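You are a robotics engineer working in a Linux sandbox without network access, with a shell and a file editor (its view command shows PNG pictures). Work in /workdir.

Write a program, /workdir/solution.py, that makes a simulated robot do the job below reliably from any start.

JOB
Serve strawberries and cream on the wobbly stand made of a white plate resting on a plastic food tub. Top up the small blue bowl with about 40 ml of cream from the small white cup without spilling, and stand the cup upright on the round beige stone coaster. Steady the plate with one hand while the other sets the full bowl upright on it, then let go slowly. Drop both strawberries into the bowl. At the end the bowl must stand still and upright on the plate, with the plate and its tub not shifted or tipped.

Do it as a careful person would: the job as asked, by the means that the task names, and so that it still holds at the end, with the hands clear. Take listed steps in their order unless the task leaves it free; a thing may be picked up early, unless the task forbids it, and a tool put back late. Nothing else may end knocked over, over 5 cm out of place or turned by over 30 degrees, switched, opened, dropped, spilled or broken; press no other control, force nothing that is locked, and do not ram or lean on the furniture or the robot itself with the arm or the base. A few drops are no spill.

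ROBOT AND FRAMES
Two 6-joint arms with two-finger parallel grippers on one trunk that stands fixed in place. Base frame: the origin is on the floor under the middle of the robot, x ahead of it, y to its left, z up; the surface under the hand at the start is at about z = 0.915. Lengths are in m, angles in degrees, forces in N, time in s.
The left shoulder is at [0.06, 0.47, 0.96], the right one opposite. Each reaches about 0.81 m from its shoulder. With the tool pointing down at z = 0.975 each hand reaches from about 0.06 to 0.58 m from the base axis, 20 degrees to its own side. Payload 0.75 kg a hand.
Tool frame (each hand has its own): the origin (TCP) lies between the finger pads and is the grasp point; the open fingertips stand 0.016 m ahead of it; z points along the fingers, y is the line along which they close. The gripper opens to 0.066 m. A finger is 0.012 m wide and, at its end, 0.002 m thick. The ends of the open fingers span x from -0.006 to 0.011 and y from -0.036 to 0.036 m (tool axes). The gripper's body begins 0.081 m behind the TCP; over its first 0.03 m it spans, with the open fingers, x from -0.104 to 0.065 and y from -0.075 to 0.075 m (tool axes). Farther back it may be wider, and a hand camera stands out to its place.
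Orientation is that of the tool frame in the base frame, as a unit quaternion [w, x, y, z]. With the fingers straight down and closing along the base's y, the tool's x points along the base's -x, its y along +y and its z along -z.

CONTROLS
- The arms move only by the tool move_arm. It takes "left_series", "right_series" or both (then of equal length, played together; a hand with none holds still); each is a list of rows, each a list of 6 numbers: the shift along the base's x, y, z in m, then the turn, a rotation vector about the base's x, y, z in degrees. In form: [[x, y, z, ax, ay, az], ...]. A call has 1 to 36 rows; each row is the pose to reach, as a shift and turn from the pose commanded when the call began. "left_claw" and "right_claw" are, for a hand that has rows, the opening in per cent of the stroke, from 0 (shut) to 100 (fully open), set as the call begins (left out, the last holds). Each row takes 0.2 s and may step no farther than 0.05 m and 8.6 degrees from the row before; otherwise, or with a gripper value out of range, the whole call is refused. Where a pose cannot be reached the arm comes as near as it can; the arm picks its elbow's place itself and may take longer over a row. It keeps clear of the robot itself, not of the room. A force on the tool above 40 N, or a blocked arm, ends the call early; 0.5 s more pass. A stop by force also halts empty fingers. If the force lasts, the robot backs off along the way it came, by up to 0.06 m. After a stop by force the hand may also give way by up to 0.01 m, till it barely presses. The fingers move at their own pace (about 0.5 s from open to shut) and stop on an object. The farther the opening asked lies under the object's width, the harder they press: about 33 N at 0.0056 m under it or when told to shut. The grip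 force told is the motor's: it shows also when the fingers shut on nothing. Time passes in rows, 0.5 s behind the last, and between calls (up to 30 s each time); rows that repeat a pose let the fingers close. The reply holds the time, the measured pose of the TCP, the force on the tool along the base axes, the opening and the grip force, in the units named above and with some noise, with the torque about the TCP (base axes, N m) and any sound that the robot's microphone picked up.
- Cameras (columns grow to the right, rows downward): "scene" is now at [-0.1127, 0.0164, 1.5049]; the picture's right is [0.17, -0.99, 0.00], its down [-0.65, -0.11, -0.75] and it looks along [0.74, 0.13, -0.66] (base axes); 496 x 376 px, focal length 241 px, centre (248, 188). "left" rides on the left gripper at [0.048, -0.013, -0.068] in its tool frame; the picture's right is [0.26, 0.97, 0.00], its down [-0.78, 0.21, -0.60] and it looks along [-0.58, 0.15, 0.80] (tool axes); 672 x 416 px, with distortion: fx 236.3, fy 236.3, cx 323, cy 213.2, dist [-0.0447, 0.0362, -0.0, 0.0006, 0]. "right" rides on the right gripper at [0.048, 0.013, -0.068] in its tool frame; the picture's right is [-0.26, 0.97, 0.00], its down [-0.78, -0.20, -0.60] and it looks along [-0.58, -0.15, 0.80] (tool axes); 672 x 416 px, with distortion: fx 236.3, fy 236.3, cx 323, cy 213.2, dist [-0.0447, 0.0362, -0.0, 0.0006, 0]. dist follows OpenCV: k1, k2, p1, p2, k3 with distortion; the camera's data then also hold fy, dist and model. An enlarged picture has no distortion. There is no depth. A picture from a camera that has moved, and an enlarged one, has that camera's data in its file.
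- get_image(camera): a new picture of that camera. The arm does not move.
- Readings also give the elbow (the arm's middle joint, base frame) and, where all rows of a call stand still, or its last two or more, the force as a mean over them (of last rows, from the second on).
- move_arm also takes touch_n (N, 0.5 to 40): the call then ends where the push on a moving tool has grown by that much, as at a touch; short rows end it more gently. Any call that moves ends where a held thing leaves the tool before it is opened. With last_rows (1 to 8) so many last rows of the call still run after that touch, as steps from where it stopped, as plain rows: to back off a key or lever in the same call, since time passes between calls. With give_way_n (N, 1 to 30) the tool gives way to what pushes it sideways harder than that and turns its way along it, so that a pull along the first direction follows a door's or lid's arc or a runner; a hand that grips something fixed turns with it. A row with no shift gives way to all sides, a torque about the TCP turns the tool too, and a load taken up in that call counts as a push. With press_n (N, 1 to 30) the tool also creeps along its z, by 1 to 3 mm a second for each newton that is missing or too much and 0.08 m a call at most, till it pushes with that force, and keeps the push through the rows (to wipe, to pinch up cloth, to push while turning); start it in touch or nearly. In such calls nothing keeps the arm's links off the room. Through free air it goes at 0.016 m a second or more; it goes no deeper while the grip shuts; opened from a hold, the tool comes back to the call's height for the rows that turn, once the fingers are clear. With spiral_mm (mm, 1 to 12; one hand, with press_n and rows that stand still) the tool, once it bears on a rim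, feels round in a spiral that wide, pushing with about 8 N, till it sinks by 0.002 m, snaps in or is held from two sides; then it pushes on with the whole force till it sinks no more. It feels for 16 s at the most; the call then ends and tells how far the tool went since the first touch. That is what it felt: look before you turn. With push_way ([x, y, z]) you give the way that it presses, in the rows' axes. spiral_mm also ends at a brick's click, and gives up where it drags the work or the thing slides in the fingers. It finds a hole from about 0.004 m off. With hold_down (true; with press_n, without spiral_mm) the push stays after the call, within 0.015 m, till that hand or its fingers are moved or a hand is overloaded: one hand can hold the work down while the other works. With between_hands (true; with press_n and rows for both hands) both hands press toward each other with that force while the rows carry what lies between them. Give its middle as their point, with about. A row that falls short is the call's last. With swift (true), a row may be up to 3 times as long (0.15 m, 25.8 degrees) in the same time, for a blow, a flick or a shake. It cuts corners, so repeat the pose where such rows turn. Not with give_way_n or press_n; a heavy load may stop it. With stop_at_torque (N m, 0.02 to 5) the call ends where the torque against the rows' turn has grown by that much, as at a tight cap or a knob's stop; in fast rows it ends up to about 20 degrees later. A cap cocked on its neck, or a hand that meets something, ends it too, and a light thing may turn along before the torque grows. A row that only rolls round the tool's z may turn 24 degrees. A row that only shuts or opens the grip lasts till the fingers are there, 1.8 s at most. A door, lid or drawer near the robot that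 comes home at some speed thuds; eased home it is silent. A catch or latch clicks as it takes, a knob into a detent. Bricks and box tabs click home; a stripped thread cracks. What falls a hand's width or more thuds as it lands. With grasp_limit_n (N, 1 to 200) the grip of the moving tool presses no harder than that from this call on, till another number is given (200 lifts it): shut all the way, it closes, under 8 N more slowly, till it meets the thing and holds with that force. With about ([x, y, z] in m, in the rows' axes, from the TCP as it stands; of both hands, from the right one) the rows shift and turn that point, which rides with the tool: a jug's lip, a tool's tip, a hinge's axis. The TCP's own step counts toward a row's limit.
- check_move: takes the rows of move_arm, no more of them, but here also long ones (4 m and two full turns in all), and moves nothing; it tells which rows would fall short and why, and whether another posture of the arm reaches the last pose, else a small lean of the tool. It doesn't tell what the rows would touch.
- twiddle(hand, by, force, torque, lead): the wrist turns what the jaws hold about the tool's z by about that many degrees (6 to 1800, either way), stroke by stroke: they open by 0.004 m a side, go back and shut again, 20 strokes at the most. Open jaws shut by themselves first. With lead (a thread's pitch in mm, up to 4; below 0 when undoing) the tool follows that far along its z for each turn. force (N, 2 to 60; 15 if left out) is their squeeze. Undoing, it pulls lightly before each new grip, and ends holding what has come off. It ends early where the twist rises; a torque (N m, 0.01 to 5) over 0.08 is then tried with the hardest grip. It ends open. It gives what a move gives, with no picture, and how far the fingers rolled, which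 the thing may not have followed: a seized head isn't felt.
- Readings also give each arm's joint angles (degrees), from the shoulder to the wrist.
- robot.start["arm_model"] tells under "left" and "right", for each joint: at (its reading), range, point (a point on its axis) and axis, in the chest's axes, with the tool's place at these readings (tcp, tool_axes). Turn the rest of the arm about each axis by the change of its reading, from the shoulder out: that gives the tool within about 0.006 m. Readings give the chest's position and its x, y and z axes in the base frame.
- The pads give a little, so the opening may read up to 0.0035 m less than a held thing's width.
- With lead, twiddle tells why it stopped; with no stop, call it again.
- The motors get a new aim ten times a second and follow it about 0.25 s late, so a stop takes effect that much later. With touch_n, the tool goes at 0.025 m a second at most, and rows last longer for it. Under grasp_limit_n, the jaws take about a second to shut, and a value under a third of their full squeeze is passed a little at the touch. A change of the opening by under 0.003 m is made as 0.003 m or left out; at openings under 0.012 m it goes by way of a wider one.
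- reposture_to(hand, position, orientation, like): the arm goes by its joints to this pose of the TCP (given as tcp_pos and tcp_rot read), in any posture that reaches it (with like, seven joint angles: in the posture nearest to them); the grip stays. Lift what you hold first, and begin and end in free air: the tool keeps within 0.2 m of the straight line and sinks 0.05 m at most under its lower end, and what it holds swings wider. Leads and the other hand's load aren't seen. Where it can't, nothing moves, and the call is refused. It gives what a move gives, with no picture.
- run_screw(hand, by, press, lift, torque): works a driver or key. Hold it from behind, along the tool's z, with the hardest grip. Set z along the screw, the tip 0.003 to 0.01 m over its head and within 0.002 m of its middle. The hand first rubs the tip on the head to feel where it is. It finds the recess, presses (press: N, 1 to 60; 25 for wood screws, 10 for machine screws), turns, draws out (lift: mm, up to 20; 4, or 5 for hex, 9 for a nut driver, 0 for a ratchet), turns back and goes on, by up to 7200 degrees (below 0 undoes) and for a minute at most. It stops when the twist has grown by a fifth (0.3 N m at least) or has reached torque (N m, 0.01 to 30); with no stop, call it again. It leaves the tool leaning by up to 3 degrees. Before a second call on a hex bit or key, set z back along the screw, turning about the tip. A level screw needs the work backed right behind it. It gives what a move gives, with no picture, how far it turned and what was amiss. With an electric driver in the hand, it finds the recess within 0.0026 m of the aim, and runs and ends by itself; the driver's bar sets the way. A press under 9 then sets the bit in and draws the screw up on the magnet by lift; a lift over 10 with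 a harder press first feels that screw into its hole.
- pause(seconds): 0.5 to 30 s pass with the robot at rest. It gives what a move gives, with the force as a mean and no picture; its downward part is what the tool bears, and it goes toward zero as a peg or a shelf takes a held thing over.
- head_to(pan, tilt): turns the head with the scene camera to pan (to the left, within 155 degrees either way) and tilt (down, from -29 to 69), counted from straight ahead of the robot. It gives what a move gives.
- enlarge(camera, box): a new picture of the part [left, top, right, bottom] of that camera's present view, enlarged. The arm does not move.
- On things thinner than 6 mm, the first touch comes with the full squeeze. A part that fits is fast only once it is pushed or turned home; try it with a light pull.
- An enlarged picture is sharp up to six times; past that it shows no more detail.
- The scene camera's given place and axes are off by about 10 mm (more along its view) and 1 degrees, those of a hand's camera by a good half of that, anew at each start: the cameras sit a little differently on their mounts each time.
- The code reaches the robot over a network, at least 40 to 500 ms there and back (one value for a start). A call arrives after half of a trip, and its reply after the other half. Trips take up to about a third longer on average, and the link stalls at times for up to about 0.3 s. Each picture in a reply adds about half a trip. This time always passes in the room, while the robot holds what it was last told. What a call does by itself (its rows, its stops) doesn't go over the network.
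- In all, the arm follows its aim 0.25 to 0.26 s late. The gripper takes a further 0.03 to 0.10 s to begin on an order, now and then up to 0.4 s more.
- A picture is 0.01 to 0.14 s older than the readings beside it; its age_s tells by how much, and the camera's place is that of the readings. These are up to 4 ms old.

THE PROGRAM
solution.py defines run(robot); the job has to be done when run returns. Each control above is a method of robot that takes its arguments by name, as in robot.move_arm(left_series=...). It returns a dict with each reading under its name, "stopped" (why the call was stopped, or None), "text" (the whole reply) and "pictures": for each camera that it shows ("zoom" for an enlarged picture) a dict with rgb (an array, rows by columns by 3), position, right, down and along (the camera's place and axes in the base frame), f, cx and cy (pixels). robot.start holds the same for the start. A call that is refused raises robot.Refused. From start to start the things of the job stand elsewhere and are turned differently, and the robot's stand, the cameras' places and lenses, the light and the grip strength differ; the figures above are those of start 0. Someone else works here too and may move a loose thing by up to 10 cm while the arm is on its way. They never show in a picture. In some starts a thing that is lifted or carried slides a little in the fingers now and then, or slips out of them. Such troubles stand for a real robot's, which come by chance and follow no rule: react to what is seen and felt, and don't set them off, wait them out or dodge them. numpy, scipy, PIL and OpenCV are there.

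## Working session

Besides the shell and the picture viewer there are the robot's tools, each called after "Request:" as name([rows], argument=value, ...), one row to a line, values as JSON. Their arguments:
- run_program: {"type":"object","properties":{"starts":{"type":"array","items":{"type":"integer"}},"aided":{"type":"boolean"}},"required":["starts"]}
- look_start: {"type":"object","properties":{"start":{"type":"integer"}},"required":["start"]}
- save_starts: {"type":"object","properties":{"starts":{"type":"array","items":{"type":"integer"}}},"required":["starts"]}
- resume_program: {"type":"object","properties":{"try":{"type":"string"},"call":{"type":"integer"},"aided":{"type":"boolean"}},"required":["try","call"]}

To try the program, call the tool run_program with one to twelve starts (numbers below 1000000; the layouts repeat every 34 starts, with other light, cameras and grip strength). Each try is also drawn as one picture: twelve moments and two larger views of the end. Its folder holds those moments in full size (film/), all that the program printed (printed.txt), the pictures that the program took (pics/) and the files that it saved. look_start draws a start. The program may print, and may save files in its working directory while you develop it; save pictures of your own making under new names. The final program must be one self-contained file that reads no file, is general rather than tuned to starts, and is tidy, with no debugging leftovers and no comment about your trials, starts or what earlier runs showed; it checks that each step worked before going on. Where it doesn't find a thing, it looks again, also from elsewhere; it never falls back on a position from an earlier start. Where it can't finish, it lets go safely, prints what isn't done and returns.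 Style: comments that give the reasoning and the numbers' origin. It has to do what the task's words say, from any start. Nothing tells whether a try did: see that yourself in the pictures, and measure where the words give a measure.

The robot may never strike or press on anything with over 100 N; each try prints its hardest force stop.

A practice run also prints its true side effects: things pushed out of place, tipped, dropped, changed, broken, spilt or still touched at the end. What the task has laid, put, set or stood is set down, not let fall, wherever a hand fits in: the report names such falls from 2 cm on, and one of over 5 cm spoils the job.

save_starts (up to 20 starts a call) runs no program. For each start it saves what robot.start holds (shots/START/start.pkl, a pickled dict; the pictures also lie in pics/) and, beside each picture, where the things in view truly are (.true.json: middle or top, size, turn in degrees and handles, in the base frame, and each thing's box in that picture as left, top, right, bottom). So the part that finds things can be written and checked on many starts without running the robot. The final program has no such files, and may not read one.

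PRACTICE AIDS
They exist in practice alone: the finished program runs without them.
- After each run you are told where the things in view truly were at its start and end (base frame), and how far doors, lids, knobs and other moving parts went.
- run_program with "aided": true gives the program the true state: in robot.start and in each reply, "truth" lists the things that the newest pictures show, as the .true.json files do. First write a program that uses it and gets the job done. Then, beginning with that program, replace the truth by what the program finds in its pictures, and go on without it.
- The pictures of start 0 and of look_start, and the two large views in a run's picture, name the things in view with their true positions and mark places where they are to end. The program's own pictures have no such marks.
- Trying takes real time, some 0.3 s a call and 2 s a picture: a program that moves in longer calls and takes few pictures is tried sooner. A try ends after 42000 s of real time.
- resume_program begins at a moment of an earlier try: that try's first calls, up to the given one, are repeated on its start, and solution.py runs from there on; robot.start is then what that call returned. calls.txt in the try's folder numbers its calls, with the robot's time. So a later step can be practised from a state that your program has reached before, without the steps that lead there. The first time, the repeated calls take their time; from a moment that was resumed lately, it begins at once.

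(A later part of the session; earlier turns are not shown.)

```bash
cd /workdir && wc -l dev/*.py && cat dev/build.sh
```

```text
    22 dev/c1.py
    13 dev/dbg.py
    41 dev/f1.py
    16 dev/f2.py
    10 dev/f3.py
    70 dev/kin0.py
    17 dev/lay.py
     8 dev/m1.py
    62 dev/m2.py
    17 dev/m3.py
    30 dev/m4.py
    59 dev/m5.py
    25 dev/m6.py
   238 dev/p1_geom.py
   456 dev/p2_vision.py
   325 dev/p3_robot.py
   180 dev/p4_map.py
   654 dev/p5_job.py
    25 dev/t1.py
    27 dev/t2.py
    23 dev/t3.py
     9 dev/t4.py
    14 dev/v1.py
    10 dev/v2.py
    16 dev/v3.py
    21 dev/v4.py
    42 dev/v5.py
    12 dev/v6.py
    15 dev/v7.py
     8 dev/v8.py
    66 dev/vis0.py
   107 dev/wrap.py
    16 dev/x_play.py
    62 dev/x_pour.py
    62 dev/x_pour2.py
  2778 total
#!/bin/bash
# build.sh [final]
cd /workdir/dev
if [ "$1" = final ]; then cat p[1-5]_*.py > ../solution.py; else cat p[1-5]_*.py wrap.py > ../solution.py; fi
python3 -m py_compile ../solution.py && wc -l ../solution.py; rm -rf ../__pycache__
```

```bash
cd /workdir && cat dev/p3_robot.py
```

```text
# ------------------------------------------------------------ arms and head

ROW = 0.2  # seconds
MOST_ROWS = 36
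# Top speeds of the TCP in m/s; turns count by the way that they move the wrist.
FREE, CARRY, CLOSE, CREEP = 0.16, 0.07, 0.05, 0.015
PAD = np.array([0.0035, 0, 0.008])  # middle of the fingers' last 16 mm, in the tool frame
# The hand is some millimetres and 2 to 6 degrees from where it is read, mostly
# through the wrist; the map is off by as much as the head camera is.
FIRST_DOUBT = spread(0.015, 0.015, 0.006, *rad([1, 1, 1, 3, 3, 3]))
DRIFT = spread(0.002, 0.002, 0.002, *rad([0.4, 0.4, 0.4, 1.5, 1.5, 1.5]))  # with each long move


def play(q):
    """How far its command must lead each joint before it moves down, or up, its range.

    Measured in free air; the shoulder's depends on how far it holds the hand out.
    """
    reach = apart(forward(np.zeros(3), q)[1], 0)
    return rad([[-0.13, -0.05 - 4.4 * reach, -0.85, -0.25, -0.4, -0.15],
                [0.13, 0.65 - 1.7 * reach, 0.1, 0.2, 0.2, 0.15]])


def close_up(robot, camera, whole, model, leeway):
    """An enlarged picture that holds the model's outline with leeway around it."""
    low, high = np.zeros(2), whole.size.astype(float)
    if model:
        _, points, pixels, _ = trace(whole, model)
        if len(points):
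            border = leeway * whole.focal / np.median(whole.depth(points))
            low, high = np.clip([pixels.min(0) - border, pixels.max(0) + border], 0, whole.size)
    half = whole.size * np.clip(np.max((high - low) / whole.size), 1 / 6, 1) / 2  # sharp up to six times
    middle = np.clip((low + high) / 2, half, whole.size - half)
    box = np.clip([middle - half, middle + half], 0, whole.size)
    return View(robot.enlarge(camera=camera, box=box.ravel().tolist())["pictures"]["zoom"])


class Load:
    """A thing in the fingers, with its foot and axes in the tool frame."""

    def __init__(self, item, foot, rot, width=0.0):
        self.item, self.foot, self.rot, self.width = item, foot, rot, width

    def tool_pose(self, foot, axes):
        """The pose of the tool that gives the thing this foot and these axes."""
        rot = axes @ flip(self.rot)
        return foot - apply(rot, self.foot), rot

    def ball(self):
        shape = self.item.shape
        return np.append(self.foot + self.rot[:, Z] * shape.height / 2, shape.size)


class Arm:
    """Moves an arm smoothly and tracks where its hand is on the map.

    `error` is the shift of the shoulder on the map, then the offsets of the six
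    joints from their readings. `doubt` is its covariance: moves widen it, and
    looks at a mapped thing narrow it.
    """

    def __init__(self, robot, side):
        self.robot, self.side, self.base = robot, side, SHOULDER[side]
        self.error, self.doubt = np.zeros(9), FIRST_DOUBT
        self.learnt = np.zeros((2, 6))  # what this arm's play differs by
        self.load = None
        self.landmark, self.looked_at = None, self.base  # the thing that was last looked for, and where
        self.way_out = None  # where the hand came from, while it is close to things
        self.approach_opening = STROKE  # how wide its fingers were then
        self.note(robot.start)
        self.sent = self.read
        # The camera in the tool frame: as stated, and as found by calibrate().
        view = View(robot.start["pictures"][side])
        self.stated = view.placed((view.eye - self.tcp) @ self.rot, view.axes @ self.rot)
        self.camera = None

    def note(self, reply):
        w, x, y, z = reply[f"{self.side}_tcp_rot"]
        self.read = inverse(self.base, np.array(reply[f"{self.side}_tcp_pos"]),
                            Rotation.from_quat([x, y, z, w]).as_matrix())
        self.posture = reply[f"{self.side}_joint angles"]
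        self.opening = reply[f"{self.side}_gripper_width"]

    def pose(self, error):
        return forward(self.base + error[..., :3], self.read + error[..., 3:])[1:]

    @property
    def shoulder(self):
        return self.base + self.error[:3]

    @property
    def joints(self):
        return self.read + self.error[3:]

    @property
    def tcp(self):
        return self.pose(self.error)[0]

    @property
    def rot(self):
        return self.pose(self.error)[1]

    def uncertainty(self, point):
        """How far off its place a mapped point may seem to lie, as seen from the hand."""
        tcp, rot = self.pose(self.error + np.linalg.cholesky(self.doubt).T)
        return np.linalg.norm(apply(flip(rot), point - tcp) - (point - self.tcp) @ self.rot)

    def hand(self, opening=None):
        """The hand's balls: as it is now, or empty with the given opening."""
        if opening is not None:
            return hand_balls(self.side, opening)
        return np.vstack([self.hand(self.opening), self.load.ball()]) if self.load else self.hand(self.opening)

    def balls(self):
        return arm_balls(self.shoulder, self.joints, self.hand())

    def hold(self, item, azimuth):
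        """Take over a mapped thing as the load; its x axis is to point to the azimuth."""
        self.load = Load(item, (item.foot - self.tcp) @ self.rot, self.rot.T @ turn(Z, azimuth), self.opening)
        self.doubt = self.doubt + DRIFT / 2
        item.foot, item.sure = None, False

    def holds(self, item):
        return bool(self.load) and self.load.item is item

    def load_pose(self):
        return self.tcp + self.rot @ self.load.foot, self.rot @ self.load.rot

    # Moving

    def at_ease(self):
        """The command in the middle of the joints' play, where they neither push nor sag."""
        return self.read + (play(self.read) + self.learnt).mean(0)

    def sync(self):
        """Command the present pose anew, since rows count from a command that no reply tells."""
        self.sent = self.at_ease()
        _, tcp, rot = forward(self.base, self.sent)
        x, y, z, w = Rotation.from_matrix(rot).as_quat()
        try:
            self.note(self.robot.reposture_to(hand=self.side, position=tcp.tolist(), orientation=[w, x, y, z],
                                              like=self.posture))
        except self.robot.Refused:
            self.sent = self.read

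    def command(self, commands, **options):
        """Send joint commands as rows, with more rows between those that are too far apart."""
        commands = np.array([self.sent, *commands])
        _, tcp, rot = forward(self.base, commands)
        steps = np.maximum(np.linalg.norm(np.diff(tcp, axis=0), axis=1) / 0.045,
                           np.linalg.norm(spin_between(rot[:-1], rot[1:]), axis=1) / rad(8))
        commands = np.concatenate([np.linspace(a, b, int(step) + 2)[1:]
                                   for a, b, step in zip(commands, commands[1:], steps)])
        for first in range(0, len(commands), MOST_ROWS):
            part = commands[first:first + MOST_ROWS]
            _, tcp, rot = forward(self.base, [self.sent, *part])
            rows = np.hstack([tcp[1:] - tcp[0], np.degrees(spin_between(rot[0], rot[1:]))])
            reply = self.robot.move_arm(**{f"{self.side}_series": rows.tolist()}, **options)
            self.sent = part[-1]
            self.note(reply)
            if reply["stopped"]:
                self.sync()
                raise Trouble(f"the {self.side} arm stopped: {reply['stopped']}")

    def send(self, joints, learn=True):
        """Pass through these joint angles, one a row, each command leading by the joint's play."""
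        before, lead, commands = self.read, self.sent - self.read, []
        for target in joints - self.error[3:]:
            limits = play(target) + self.learnt
            # The lead changes sides within the first 0.15 degrees of a reversal.
            lead = np.clip(lead + (target - before) * (limits[1] - limits[0]) / rad(0.15), *limits)
            commands.append(target + lead)
            before = target
        tcp, rot = self.tcp, self.rot
        self.command(commands + commands[-1:])
        way = np.linalg.norm(self.tcp - tcp) / 0.3 + np.linalg.norm(spin_between(rot, self.rot)) / 2
        self.doubt = self.doubt + DRIFT * way
        if learn:
            at_limit = np.isclose(limits, lead)
            surprise = np.clip(self.sent - self.read - lead, -rad(0.8), rad(0.8)) * at_limit.any(0)
            self.learnt = np.clip(self.learnt + surprise * np.where(at_limit, 0.7, 0.3), -rad(1.2), rad(1.2))
            self.learnt[1] = np.maximum(self.learnt[1], self.learnt[0] - 0.6 * np.ptp(play(self.read), axis=0))

    def follow(self, path, speed, learn=True):
        """Go along a path of joint angles, in calls that each start and end gently."""
        fractions = np.linspace(0, 1, 41)
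        _, tcp, rot = forward(self.shoulder, path(fractions))
        turned = np.linalg.norm(spin_between(rot[:-1], rot[1:]), axis=1)
        way = np.maximum(np.linalg.norm(np.diff(tcp, axis=0), axis=1), 1.5 * HAND * turned)
        way = np.concatenate([[0], np.cumsum(way + 1e-9)])
        rows = np.pi / 2 * way[-1] / speed / ROW
        calls = int(rows / (MOST_ROWS - 5)) + 1
        for k in range(calls):
            done = (k + eased(int(rows / calls) + 2)) / calls
            self.send(path(np.interp(done * way[-1], way, fractions)), learn)

    def line(self, tcp, rot, speed, learn=True):
        start_tcp, start_rot = self.tcp, self.rot
        turning = spin_between(start_rot, rot)
        self.follow(lambda t: inverse(self.shoulder, start_tcp + (tcp - start_tcp) * t[:, None],
                                      spin(turning * t[:, None]) @ start_rot), speed, learn)

    def reach(self, tcp, rot, speed, tolerance=0.002):
        """Go straight to a pose, and repeat for what friction has left undone."""
        for _ in range(4):
            if np.linalg.norm(self.tcp - tcp) < tolerance and np.linalg.norm(spin_between(self.rot, rot)) < rad(1):
                return
            self.line(tcp, rot, speed)
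        if np.linalg.norm(self.tcp - tcp) > tolerance + 0.006:
            raise Trouble(f"the {self.side} hand does not get to its place")

    def travel(self, tcp, rot, obstacles):
        """Go round the obstacles to a pose; a vessel in the hand turns only about the vertical."""
        self.way_out = None
        if not (self.load and self.load.item.shape in (CUP, BOWL)):
            path = plan(self.shoulder, self.joints, inverse(self.shoulder, tcp, rot), rad([20, 20, 20, 15, 20, 10]),
                        lambda q: q, self.hand(), obstacles)
            return self.follow(path, 1.5 * CARRY if self.load else FREE)

        def joints_of(state):
            return inverse(self.shoulder, state[..., :3], turn(Z, state[..., 3]) @ rot)

        def swung_by(angle):
            return plan(self.shoulder, np.append(self.tcp, -angle), np.append(tcp, 0), [0.05, 0.05, 0.04, 0.4],
                        joints_of, self.hand(), obstacles)

        swing = spin_between(self.rot, rot)[Z]
        try:
            path = swung_by(swing)
        except Trouble:
            path = swung_by(swing - np.copysign(2 * np.pi, swing))
        self.reach(*forward(self.shoulder, path(np.zeros(1))[0])[1:], CLOSE, 0.01)
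        self.follow(path, CARRY)

    def grip(self, width, limit=200, seconds=0.6):
        self.command([self.at_ease()] * round(seconds / ROW), grasp_limit_n=limit,
                     **{f"{self.side}_claw": float(np.clip(100 * width / STROKE, 0, 100))})

    def let_go(self, width):
        """Ease the squeeze, then open in the smallest steps that the gripper makes."""
        self.load = None
        for opening in (*np.arange(self.opening + 0.004, width - 0.003, 0.004)[:2], width):
            self.grip(opening, limit=3, seconds=0.8)

    # Seeing

    def look(self, model=None, leeway=0.0):
        """A picture placed on the map, with the fingers marked as hiding what is behind them."""
        view = close_up(self.robot, self.side, self.mounted(self.camera, self.error), model, leeway)
        # A picture tells the read pose with more digits than a reply does.
        rot = view.axes.T @ self.stated.axes
        self.read = inverse(self.base, view.eye - rot @ self.stated.eye, rot)
        view = self.mounted(view, self.error)
        for sign in (-1, 1):
            view.cover(self.tcp + finger_hull(sign, self.opening) @ self.rot.T, 0.001)
        return view

    def mounted(self, view, error):
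        """The view, with its camera put where it is if the arm has this error."""
        tcp, rot = self.pose(error)
        return view.placed(tcp + rot @ self.camera.eye, self.camera.axes @ rot.T)

    def check_load(self, leeway=0.004):
        """Make sure that the load is still held, and see whether it has slid in the fingers."""
        load, shape = self.load, self.load.item.shape
        held = self.opening > max(load.width - 0.007, 0.0007)
        if held and shape in (CUP, BOWL):
            def model(eye):
                return [(ANY, *edge[1:]) for edge in shape.at(load.foot, load.rot)(eye)]

            view = self.look(shape.at(*self.load_pose()), 3 * leeway).placed(self.camera.eye, self.camera.axes)
            # Between the flat pads it slides and swivels far more easily than it moves across them.
            fit = Fit(lambda x: view.moved(x, PAD), model, np.zeros(6), spread(leeway, 0.0015, leeway, *rad([2, 5, 2])),
                      2.5 * leeway * view.focal / view.depth(load.ball()[:3]), shape.rough, tries=4)
            if fit.holds(0.8, 0.25) and fit.score > 1.15 * fit.score_unmoved:
                back = spin(-fit.mean[3:])
                load.foot, load.rot = PAD + back @ (load.foot - PAD - fit.mean[:3]), back @ load.rot
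            held = shape is CUP or fit.holds(0.5, 0.25)  # the bowl's thin wall hardly shows in the opening
        if not held:
            self.load = None
            if shape is BERRY:
                load.item.shape = FALLEN_BERRY
            raise Trouble(f"the {shape.name} is not in the hand")

    def calibrate(self):
        """Find the camera's true place on the hand from the open fingertips."""
        model = finger_edges(self.opening)
        view = close_up(self.robot, self.side, self.stated, model, 0.02).placed(self.stated.eye, self.stated.axes)
        fit = Fit(lambda x: view.moved(x, view.eye), model, np.zeros(6), spread(*[0.006] * 3, *[rad(0.6)] * 3),
                  0.018 * view.focal / view.depth(np.zeros(3)), tries=8)
        if not fit.holds(0.75, 0.9):
            raise Trouble(f"the {self.side} camera does not show the fingertips clearly")
        self.camera = self.stated.moved(fit.mean, self.stated.eye)


class Head:
    """The scene camera; `error` is its shift and turn on the mount, in its own axes."""

    def __init__(self, robot, arms):
        self.robot, self.arms = robot, arms
        self.error = np.zeros(6)
        self.angles = self.whole = None

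    def turn_to(self, angles):
        if angles != self.angles:
            self.robot.head_to(pan=angles[0], tilt=angles[1])
            self.angles = angles
            self.whole = View(self.robot.get_image(camera="scene")["pictures"]["scene"])

    def corrected(self, view):
        return view.moved((self.error.reshape(2, 3) @ view.axes).ravel(), view.eye)

    def look(self, model=None, leeway=0.0):
        view = self.corrected(close_up(self.robot, "scene", self.corrected(self.whole), model, leeway))
        for arm in self.arms:
            view.cover_balls(*arm.balls())
        return view

    def sightline(self, item, leeway):
        """An obstacle in the place of the cone through which the head sees an item."""
        along = np.linspace(0.04, 0.7, 16)
        return ball_cluster(item.top + along[:, None] * (self.whole.eye - item.top),
                            (item.shape.radius + leeway) * (1 - along), 0.01)
```

```bash
cd /workdir && sed -n 1,330p dev/p5_job.py
```

```text
# --------------------------------------------------------------------- job

AZIMUTHS = rad(np.arange(-180, 180, 7.5))
CUP_GRIP = 0.033  # TCP above the cup's foot: the pads then lie on its belly
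RIM_OPENING = 0.024  # leaves 10 mm on either side of the bowl's wall
BERRY_OPENING = 0.052
PORTION = 40e-6  # cubic metres of cream
STEEPEST = rad(84)  # the cup is as good as empty at this tilt
# Folded in front of the shoulder and turned outward, an arm leaves the head's view free.
TUCKED = {"left": rad([20, -37, 106, 0, 111, 0]), "right": rad([-20, -37, 106, 0, 111, 0])}
HOVER = 0.045  # a load arrives this far over its place, well above the plate's rim
DETOUR = 2.5  # the merit that an extra step must gain: about what a room of 0.5 costs
TOO_TIGHT = -4.0  # the merit of a room of 0.35, which is about 10 mm to the television
ATTEMPTS = 6


def way_in(tcp, rot, distances):
    """Poses on the straight way along the fingers to a pose, on a new last axis."""
    return tcp[..., None, :] - np.array(distances)[:, None] * rot[..., None, :, Z], rot[..., None, :, :]


def rate(arm, poses, hand, obstacles):
    """Merit of each option: by the least room over its poses, and a little by its wrist's twist."""
    joints = inverse(arm.shoulder, *poses)
    merits = np.full(joints.shape[:-2], -100.0)
    reached = np.all((joints > Q_LOW) & (joints < Q_HIGH), (-2, -1))
    twist = np.sum(joints[reached][..., [3, 5]] ** 2, -1).max(-1)
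    merits[reached] = merit(rooms(arm.shoulder, joints[reached], hand, obstacles).min(-2)) - 0.03 * twist
    return merits


def around(spot, distance):
    """A spot, and six more at a distance round it; each with a small cost for being off."""
    offsets = np.vstack([np.zeros(3), heading(np.arange(6) * np.pi / 3)])
    return spot + distance * offsets, 0.3 * np.linalg.norm(offsets, axis=1)


def tilt_that_keeps(amount, depth_at_lip):
    """The cup's tilt at which this much cream stands in it, that deep over its lip."""
    tilts = np.linspace(STEEPEST, rad(1), 84)[:, None]
    heights = np.linspace(*CUP_INSIDE[[0, -1], 1], 48)
    radii = inner_radius(CUP_INSIDE, heights)
    # Of each slice of the cup, the cream fills the part beyond a chord.
    chords = np.clip((CUP.rim - ((CUP.height - heights) * np.cos(tilts) + depth_at_lip) / np.sin(tilts)) / radii, -1, 1)
    areas = radii ** 2 * (np.arccos(chords) - chords * np.sqrt(1 - chords ** 2))
    return np.interp(amount, areas.mean(1) * np.ptp(heights), tilts[:, 0])


# The ways to pour: toward an azimuth, with the fingers pointing by a twist beside
# that, and with the lip aside of the bowl's middle, where its mouth is hardly shorter.
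POURS = np.stack(np.meshgrid(AZIMUTHS, rad(10) * np.arange(-3, 4), 0.008 * np.arange(-2, 3)), -1).reshape(-1, 3)


def cup_grip(cup, pitch):
    return Load(cup, -UP * CUP_GRIP @ aim(0, pitch), aim(0, pitch).T)


def pouring_pose(load, bowl_foot, pour, tilt):
    """The cup's lip just past the bowl's middle, its lowest point 7 mm over the rim."""
    azimuth, twist, aside = np.moveaxis(pour, -1, 0)
    axes = turn(Z, azimuth) @ turn(Y, tilt)
    hanging = np.max([(CUP.height - z) * np.cos(tilt) + (r - CUP.top_radius) * np.sin(tilt) for r, z in CUP.profile], 0)
    lip = (bowl_foot + 0.003 * heading(azimuth) + axes[..., Y] * aside[..., None]
           + UP * (BOWL.height + 0.007 + hanging)[..., None])
    return load.tool_pose(lip - apply(axes, [CUP.top_radius, 0, CUP.height]), axes @ turn(Z, twist))


def rim_pinch(bowl, pitch, side, depth):
    """The bowl pinched by its left (side 1) or right wall, the fingertips this deep under the rim."""
    rot = turn(X, -side * BOWL_FLARE) @ aim(0, pitch)
    height = BOWL.height - depth + 0.010  # the tips end 10 mm under the pads' middle
    tcp = np.array([0, side * (inner_radius(BOWL_INSIDE, height) + BOWL_WALL / 2), height]) - rot @ PAD
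    return Load(bowl, -tcp @ rot, rot.T)


class Job:
    """The steps of the job. Each goes on from whatever state it finds, so it can be repeated."""

    def __init__(self, robot):
        self.robot = robot
        self.left, self.right = self.arms = Arm(robot, "left"), Arm(robot, "right")
        self.head = Head(robot, self.arms)
        self.scene = Scene(self.head, self.arms)
        self.random = np.random.default_rng(0)
        self.troubles = 0  # in the present step
        self.first_level = self.level = None  # of the cream in the bowl
        self.to_keep = None  # the cream that is to stay in the cup
        self.poured = False  # since the level was last read
        self.steadying = False

    # Choosing, finding and recovering

    def pick(self, merits):
        """Index of the best option; after a trouble, chance picks among the good ones."""
        if merits.max() < merit(np.array([0.1])):
            raise Trouble("there is no room for the hand")
        merits = merits + self.random.normal(0, 0.08 * self.troubles, merits.shape)
        return np.unravel_index(merits.argmax(), merits.shape)

    def travel(self, arm, tcp, rot):
        """Keep well above the counter on the way, since things on it may be moved meanwhile."""
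        leeway = 0.005 + arm.uncertainty(arm.tcp) / 2
        arm.travel(tcp, rot, self.scene.obstacles(arm, leeway=leeway, over_counter=0.055))

    def tuck(self, arm):
        if np.abs(arm.joints - TUCKED[arm.side]).max() > rad(10):
            self.travel(arm, *forward(arm.shoulder, TUCKED[arm.side])[1:])

    def withdraw(self, arm):
        if arm.way_out:
            arm.line(*arm.way_out, CLOSE)
            arm.way_out = None

    def overlook(self, arm, item):
        """Look at an item from afar and, as far as the arm's reach allows, from above."""
        pitches, distances = rad([60, 70, 80, 95]), np.array([0.22, 0.28, 0.34, 0.4])[:, None, None]
        rots = aim(AZIMUTHS[:, None], pitches)
        tcps = item.top - distances[..., None] * (rots @ arm.stated.axes[Z])
        merits = rate(arm, way_in(tcps, rots, [0]), arm.hand(STROKE), self.scene.obstacles(arm, leeway=0.03))
        choice = self.pick(merits + pitches - 3 * distances)
        arm.grip(STROKE)
        self.travel(arm, tcps[choice], rots[choice[1:]])
        if not arm.camera:
            arm.calibrate()
        self.scene.review(item.foot)
        return self.scene.sight(arm, item)

    def glance(self, arm, item):
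        """A further look from so close that little of the item may show; the move can do without it."""
        with contextlib.suppress(Trouble):
            self.scene.sight(arm, item)

    def introduce(self, arm):
        """Before a hand goes near anything, find it on the map by the biggest thing there."""
        if not arm.camera or arm.uncertainty(arm.tcp) > 0.03:
            self.overlook(arm, self.scene.plate)

    def find(self, *items):
        """Make sure of where things are: with the head, or else with the cameras of free hands."""
        scene = self.scene
        for item in items:
            if any(arm.holds(item) for arm in self.arms):
                continue
            if not item.sure:
                scene.locate(item)
            for arm in (self.right, self.left):
                if not item.sure and scene.plate.sure and self.is_free(arm):
                    self.overlook(arm, scene.plate)
                    foot = scene.seek(arm, item)
                    self.tuck(arm)
                    if foot is not None:
                        item.foot, item.sure = foot, True
            if not item.sure:
                raise Trouble(f"the {item.name} is nowhere to be seen")

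    def is_free(self, arm):
        return not arm.load and not (arm is self.left and self.steadying)

    def stand_aside(self, arm, item, leeway):
        """Hold the load, near where it is now, so that the arm does not hide an item from the head."""
        spots = arm.tcp + np.stack(np.meshgrid(*[np.arange(-3, 4) * 0.05] * 2, [0, 0.06]), -1).reshape(-1, 1, 3)
        swings = rad(np.arange(-75, 76, 15))
        rots = turn(Z, swings) @ arm.rot
        poses = way_in(spots, rots, [0])
        merits = rate(arm, poses, arm.hand(), self.scene.obstacles(arm, leeway=0.01, over_counter=0.055))
        merits += 0.3 * np.maximum(rate(arm, poses, arm.hand(), [self.head.sightline(item, leeway)]), -10)
        spot, swing = self.pick(merits - 3 * np.linalg.norm(spots - arm.tcp, axis=-1) - 0.3 * np.abs(swings))
        self.travel(arm, spots[spot, 0], rots[swing])

    def take_stock(self):
        """After a trouble: back out the way the hands came, clear the head's view and look anew."""
        for arm in self.arms:
            if arm.load:
                with contextlib.suppress(Trouble):
                    arm.check_load(0.006)
            if self.is_free(arm) and arm.way_out:
                arm.grip(arm.approach_opening)
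            if arm.load or self.is_free(arm):
                self.withdraw(arm)
            arm.doubt = arm.doubt + DRIFT
        for arm in self.arms:
            if self.is_free(arm):
                self.tuck(arm)
            elif arm.load:
                self.stand_aside(arm, arm.landmark if arm.landmark in self.scene.standing() else self.scene.plate, 0.06)
        for item in self.scene.items():
            self.scene.locate(item)

    def attempt(self, step):
        for self.troubles in range(ATTEMPTS):
            try:
                if self.troubles:
                    self.take_stock()
                step()
                return True
            except (Trouble, self.robot.Refused) as trouble:
                print(f"Trouble: {trouble}.")
        return False

    # Taking and setting down

    def approach(self, arm, item, tcp, rot, opening, distances):
        """Come in along the fingers, with a look at the item from each distance."""
        stops = way_in(tcp, rot, distances)[0]
        arm.grip(opening)
        self.travel(arm, stops[0], rot)
        self.scene.review(item.foot)
        self.scene.sight(arm, item)
        arm.way_out, arm.approach_opening = (stops[0], rot), opening
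        for stop in stops[1:]:
            arm.reach(stop, rot, CLOSE, 0.003)
            self.scene.sight(arm, item)
        if np.linalg.norm(arm.tcp - stops[-1]) > 0.002:
            arm.reach(stops[-1], rot, CLOSE, 0.0015)
            self.scene.sight(arm, item)
        arm.reach(tcp, rot, CLOSE, 0.0015)

    def rate_places(self, arm, load, spots, opening, bearer):
        """Merit of bringing the load down on each spot, turned to each azimuth, and drawing back."""
        tcps, rots = way_in(*load.tool_pose(spots[:, None], turn(Z, AZIMUTHS)), [0, 0, 0.03, 0.06])
        tcps[..., 0, Z] += HOVER
        return rate(arm, (tcps, rots), arm.hand(opening), self.scene.obstacles(arm, bearer or load.item))

    def free_spots(self, arm):
        """Places on the counter with room for the load. In line with the plate there is counter for sure."""
        spots = self.scene.plate.foot * [1, 1, 0] + [(x, y, COUNTER) for x in (-0.06, -0.02, 0.02, 0.06, 0.12)
                                                    for y in np.arange(-0.24, 0.37, 0.04)]
        room = [obstacle(spots[:, None], arm.load.ball()[3:])[:, 0] for obstacle in self.scene.obstacles(arm)[1:]]
        return spots[np.min(room, 0) > 1.5]

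    def set_down(self, arm, bearer, spots, costs):
        """Stand the load on the best of some spots, on a bearer or on the counter; let go and draw back."""
        load, opening = arm.load, arm.approach_opening
        merits = self.rate_places(arm, load, spots, opening, bearer)
        spot, azimuth = self.pick(merits - costs[:, None] + costs.min())
        spot, axes = spots[spot], turn(Z, AZIMUTHS[azimuth])
        self.travel(arm, *load.tool_pose(spot + UP * HOVER, axes))
        arm.way_out = arm.tcp, arm.rot
        if bearer:
            self.scene.review(spot)
        for height, look in ((0.022, self.scene.sight), (0.008, self.glance)):
            arm.check_load()
            if bearer:
                look(arm, bearer)
            arm.reach(*load.tool_pose(spot + UP * height, axes), CLOSE)
        if load.item.shape in (CUP, BOWL):
            self.touch_down(arm, *load.tool_pose(spot, axes))
        else:
            arm.reach(*load.tool_pose(spot + UP * 0.001, axes), CREEP)  # fruit is too soft to press down
        load.item.foot = np.append(arm.load_pose()[0][:2], spot[Z])
        arm.way_out = arm.tcp - 0.07 * arm.rot[:, Z], arm.rot
        arm.let_go(opening)
        if load.item.shape is CUP:
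            # The open fingers clear its belly by only 3 mm a side, so they leave it by sight.
            self.glance(arm, load.item)
        arm.line(arm.tcp - 0.025 * arm.rot[:, Z], arm.rot, CREEP, learn=False)
        self.withdraw(arm)

    @staticmethod
    def touch_down(arm, tcp, rot):
        """Lower by small steps till the hand stops following: friction hides the force of a touch."""
        for height in np.arange(0.004, -0.016, -0.002):
            arm.line(tcp + UP * height, rot, CREEP, learn=False)
            if arm.tcp[Z] - tcp[Z] - height > 0.0035:
                return
        raise Trouble(f"the {arm.load.item.name} finds no support")

    # The cup

    def steepest(self):
        """The tilt to pour at. In the time given, the cream drains till it stands 3 mm over the lip."""
        return tilt_that_keeps(self.to_keep, 0.003)

    def rate_pours(self, load, bowl_foot, pours=POURS):
        poses = pouring_pose(load, bowl_foot, pours[:, None], np.linspace(0, self.steepest(), 5))
        merits = rate(self.right, poses, self.right.hand(2 * CUP.radius), self.scene.obstacles(self.right))
        return merits - pours ** 2 @ [0, 2, 2000]

    def cup_grasps(self):
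        """The best pitch to hold the cup at, and the merit of taking it from each azimuth.

        The cup keeps its pitch in the hand, so that must suit taking, pouring and setting down.
        """
        arm, scene, options = self.right, self.scene, []
        spots, costs = around(scene.coaster.seat, 0.011)
        for pitch in rad([36, 39, 42, 46, 50, 55, 62]):
            load = cup_grip(scene.cup, pitch)
            takes = rate(arm, way_in(*load.tool_pose(scene.cup.foot, turn(Z, AZIMUTHS)), [0, 0.04, 0.09]),
                         arm.hand(STROKE), scene.obstacles(arm, scene.cup))
            pour = self.rate_pours(load, scene.bowl.foot).max() if self.needs_cream() else 0
            put = np.max(self.rate_places(arm, load, spots, STROKE, scene.coaster) - costs[:, None])
            options.append((takes.max() + max(pour, TOO_TIGHT) + put, pitch, takes))
        return max(options, key=lambda option: option[0])[1:]

    def take_cup(self):
        arm, cup = self.right, self.scene.cup
        if arm.load:
            return
        self.find(cup)
        self.introduce(arm)
        pitch, merits = self.cup_grasps()
        azimuth = AZIMUTHS[self.pick(merits)]
        self.approach(arm, cup, cup.foot + UP * CUP_GRIP, aim(azimuth, pitch), STROKE, [0.09, 0.055, 0.03])
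        arm.grip(0, limit=30, seconds=1.6)
        if not 0.050 < arm.opening < 0.063:
            raise Trouble("the fingers did not close on the cup")
        foot = cup.foot
        arm.hold(cup, azimuth)
        arm.check_load()
        arm.reach(*arm.load.tool_pose(foot + UP * 0.05, turn(Z, azimuth)), CLOSE, 0.005)
        arm.check_load()

    def read_level(self, item, inside):
        """The cream's level in a vessel, from the head or else from a free hand above it."""
        level = self.scene.cream_in(item, inside)
        arm = self.left if self.right.load else self.right
        if level is None:
            self.introduce(arm)
            level = cream_level(self.overlook(arm, item), item.foot, inside)
            self.tuck(arm)
        if level is None:
            raise Trouble(f"the cream's level in the {item.name} does not show")
        return level

    def pour(self, amount):
        """Pour in one brisk motion: a slow trickle would run back down the cup's wall."""
        arm, scene = self.right, self.scene
        steepest = self.steepest()
```

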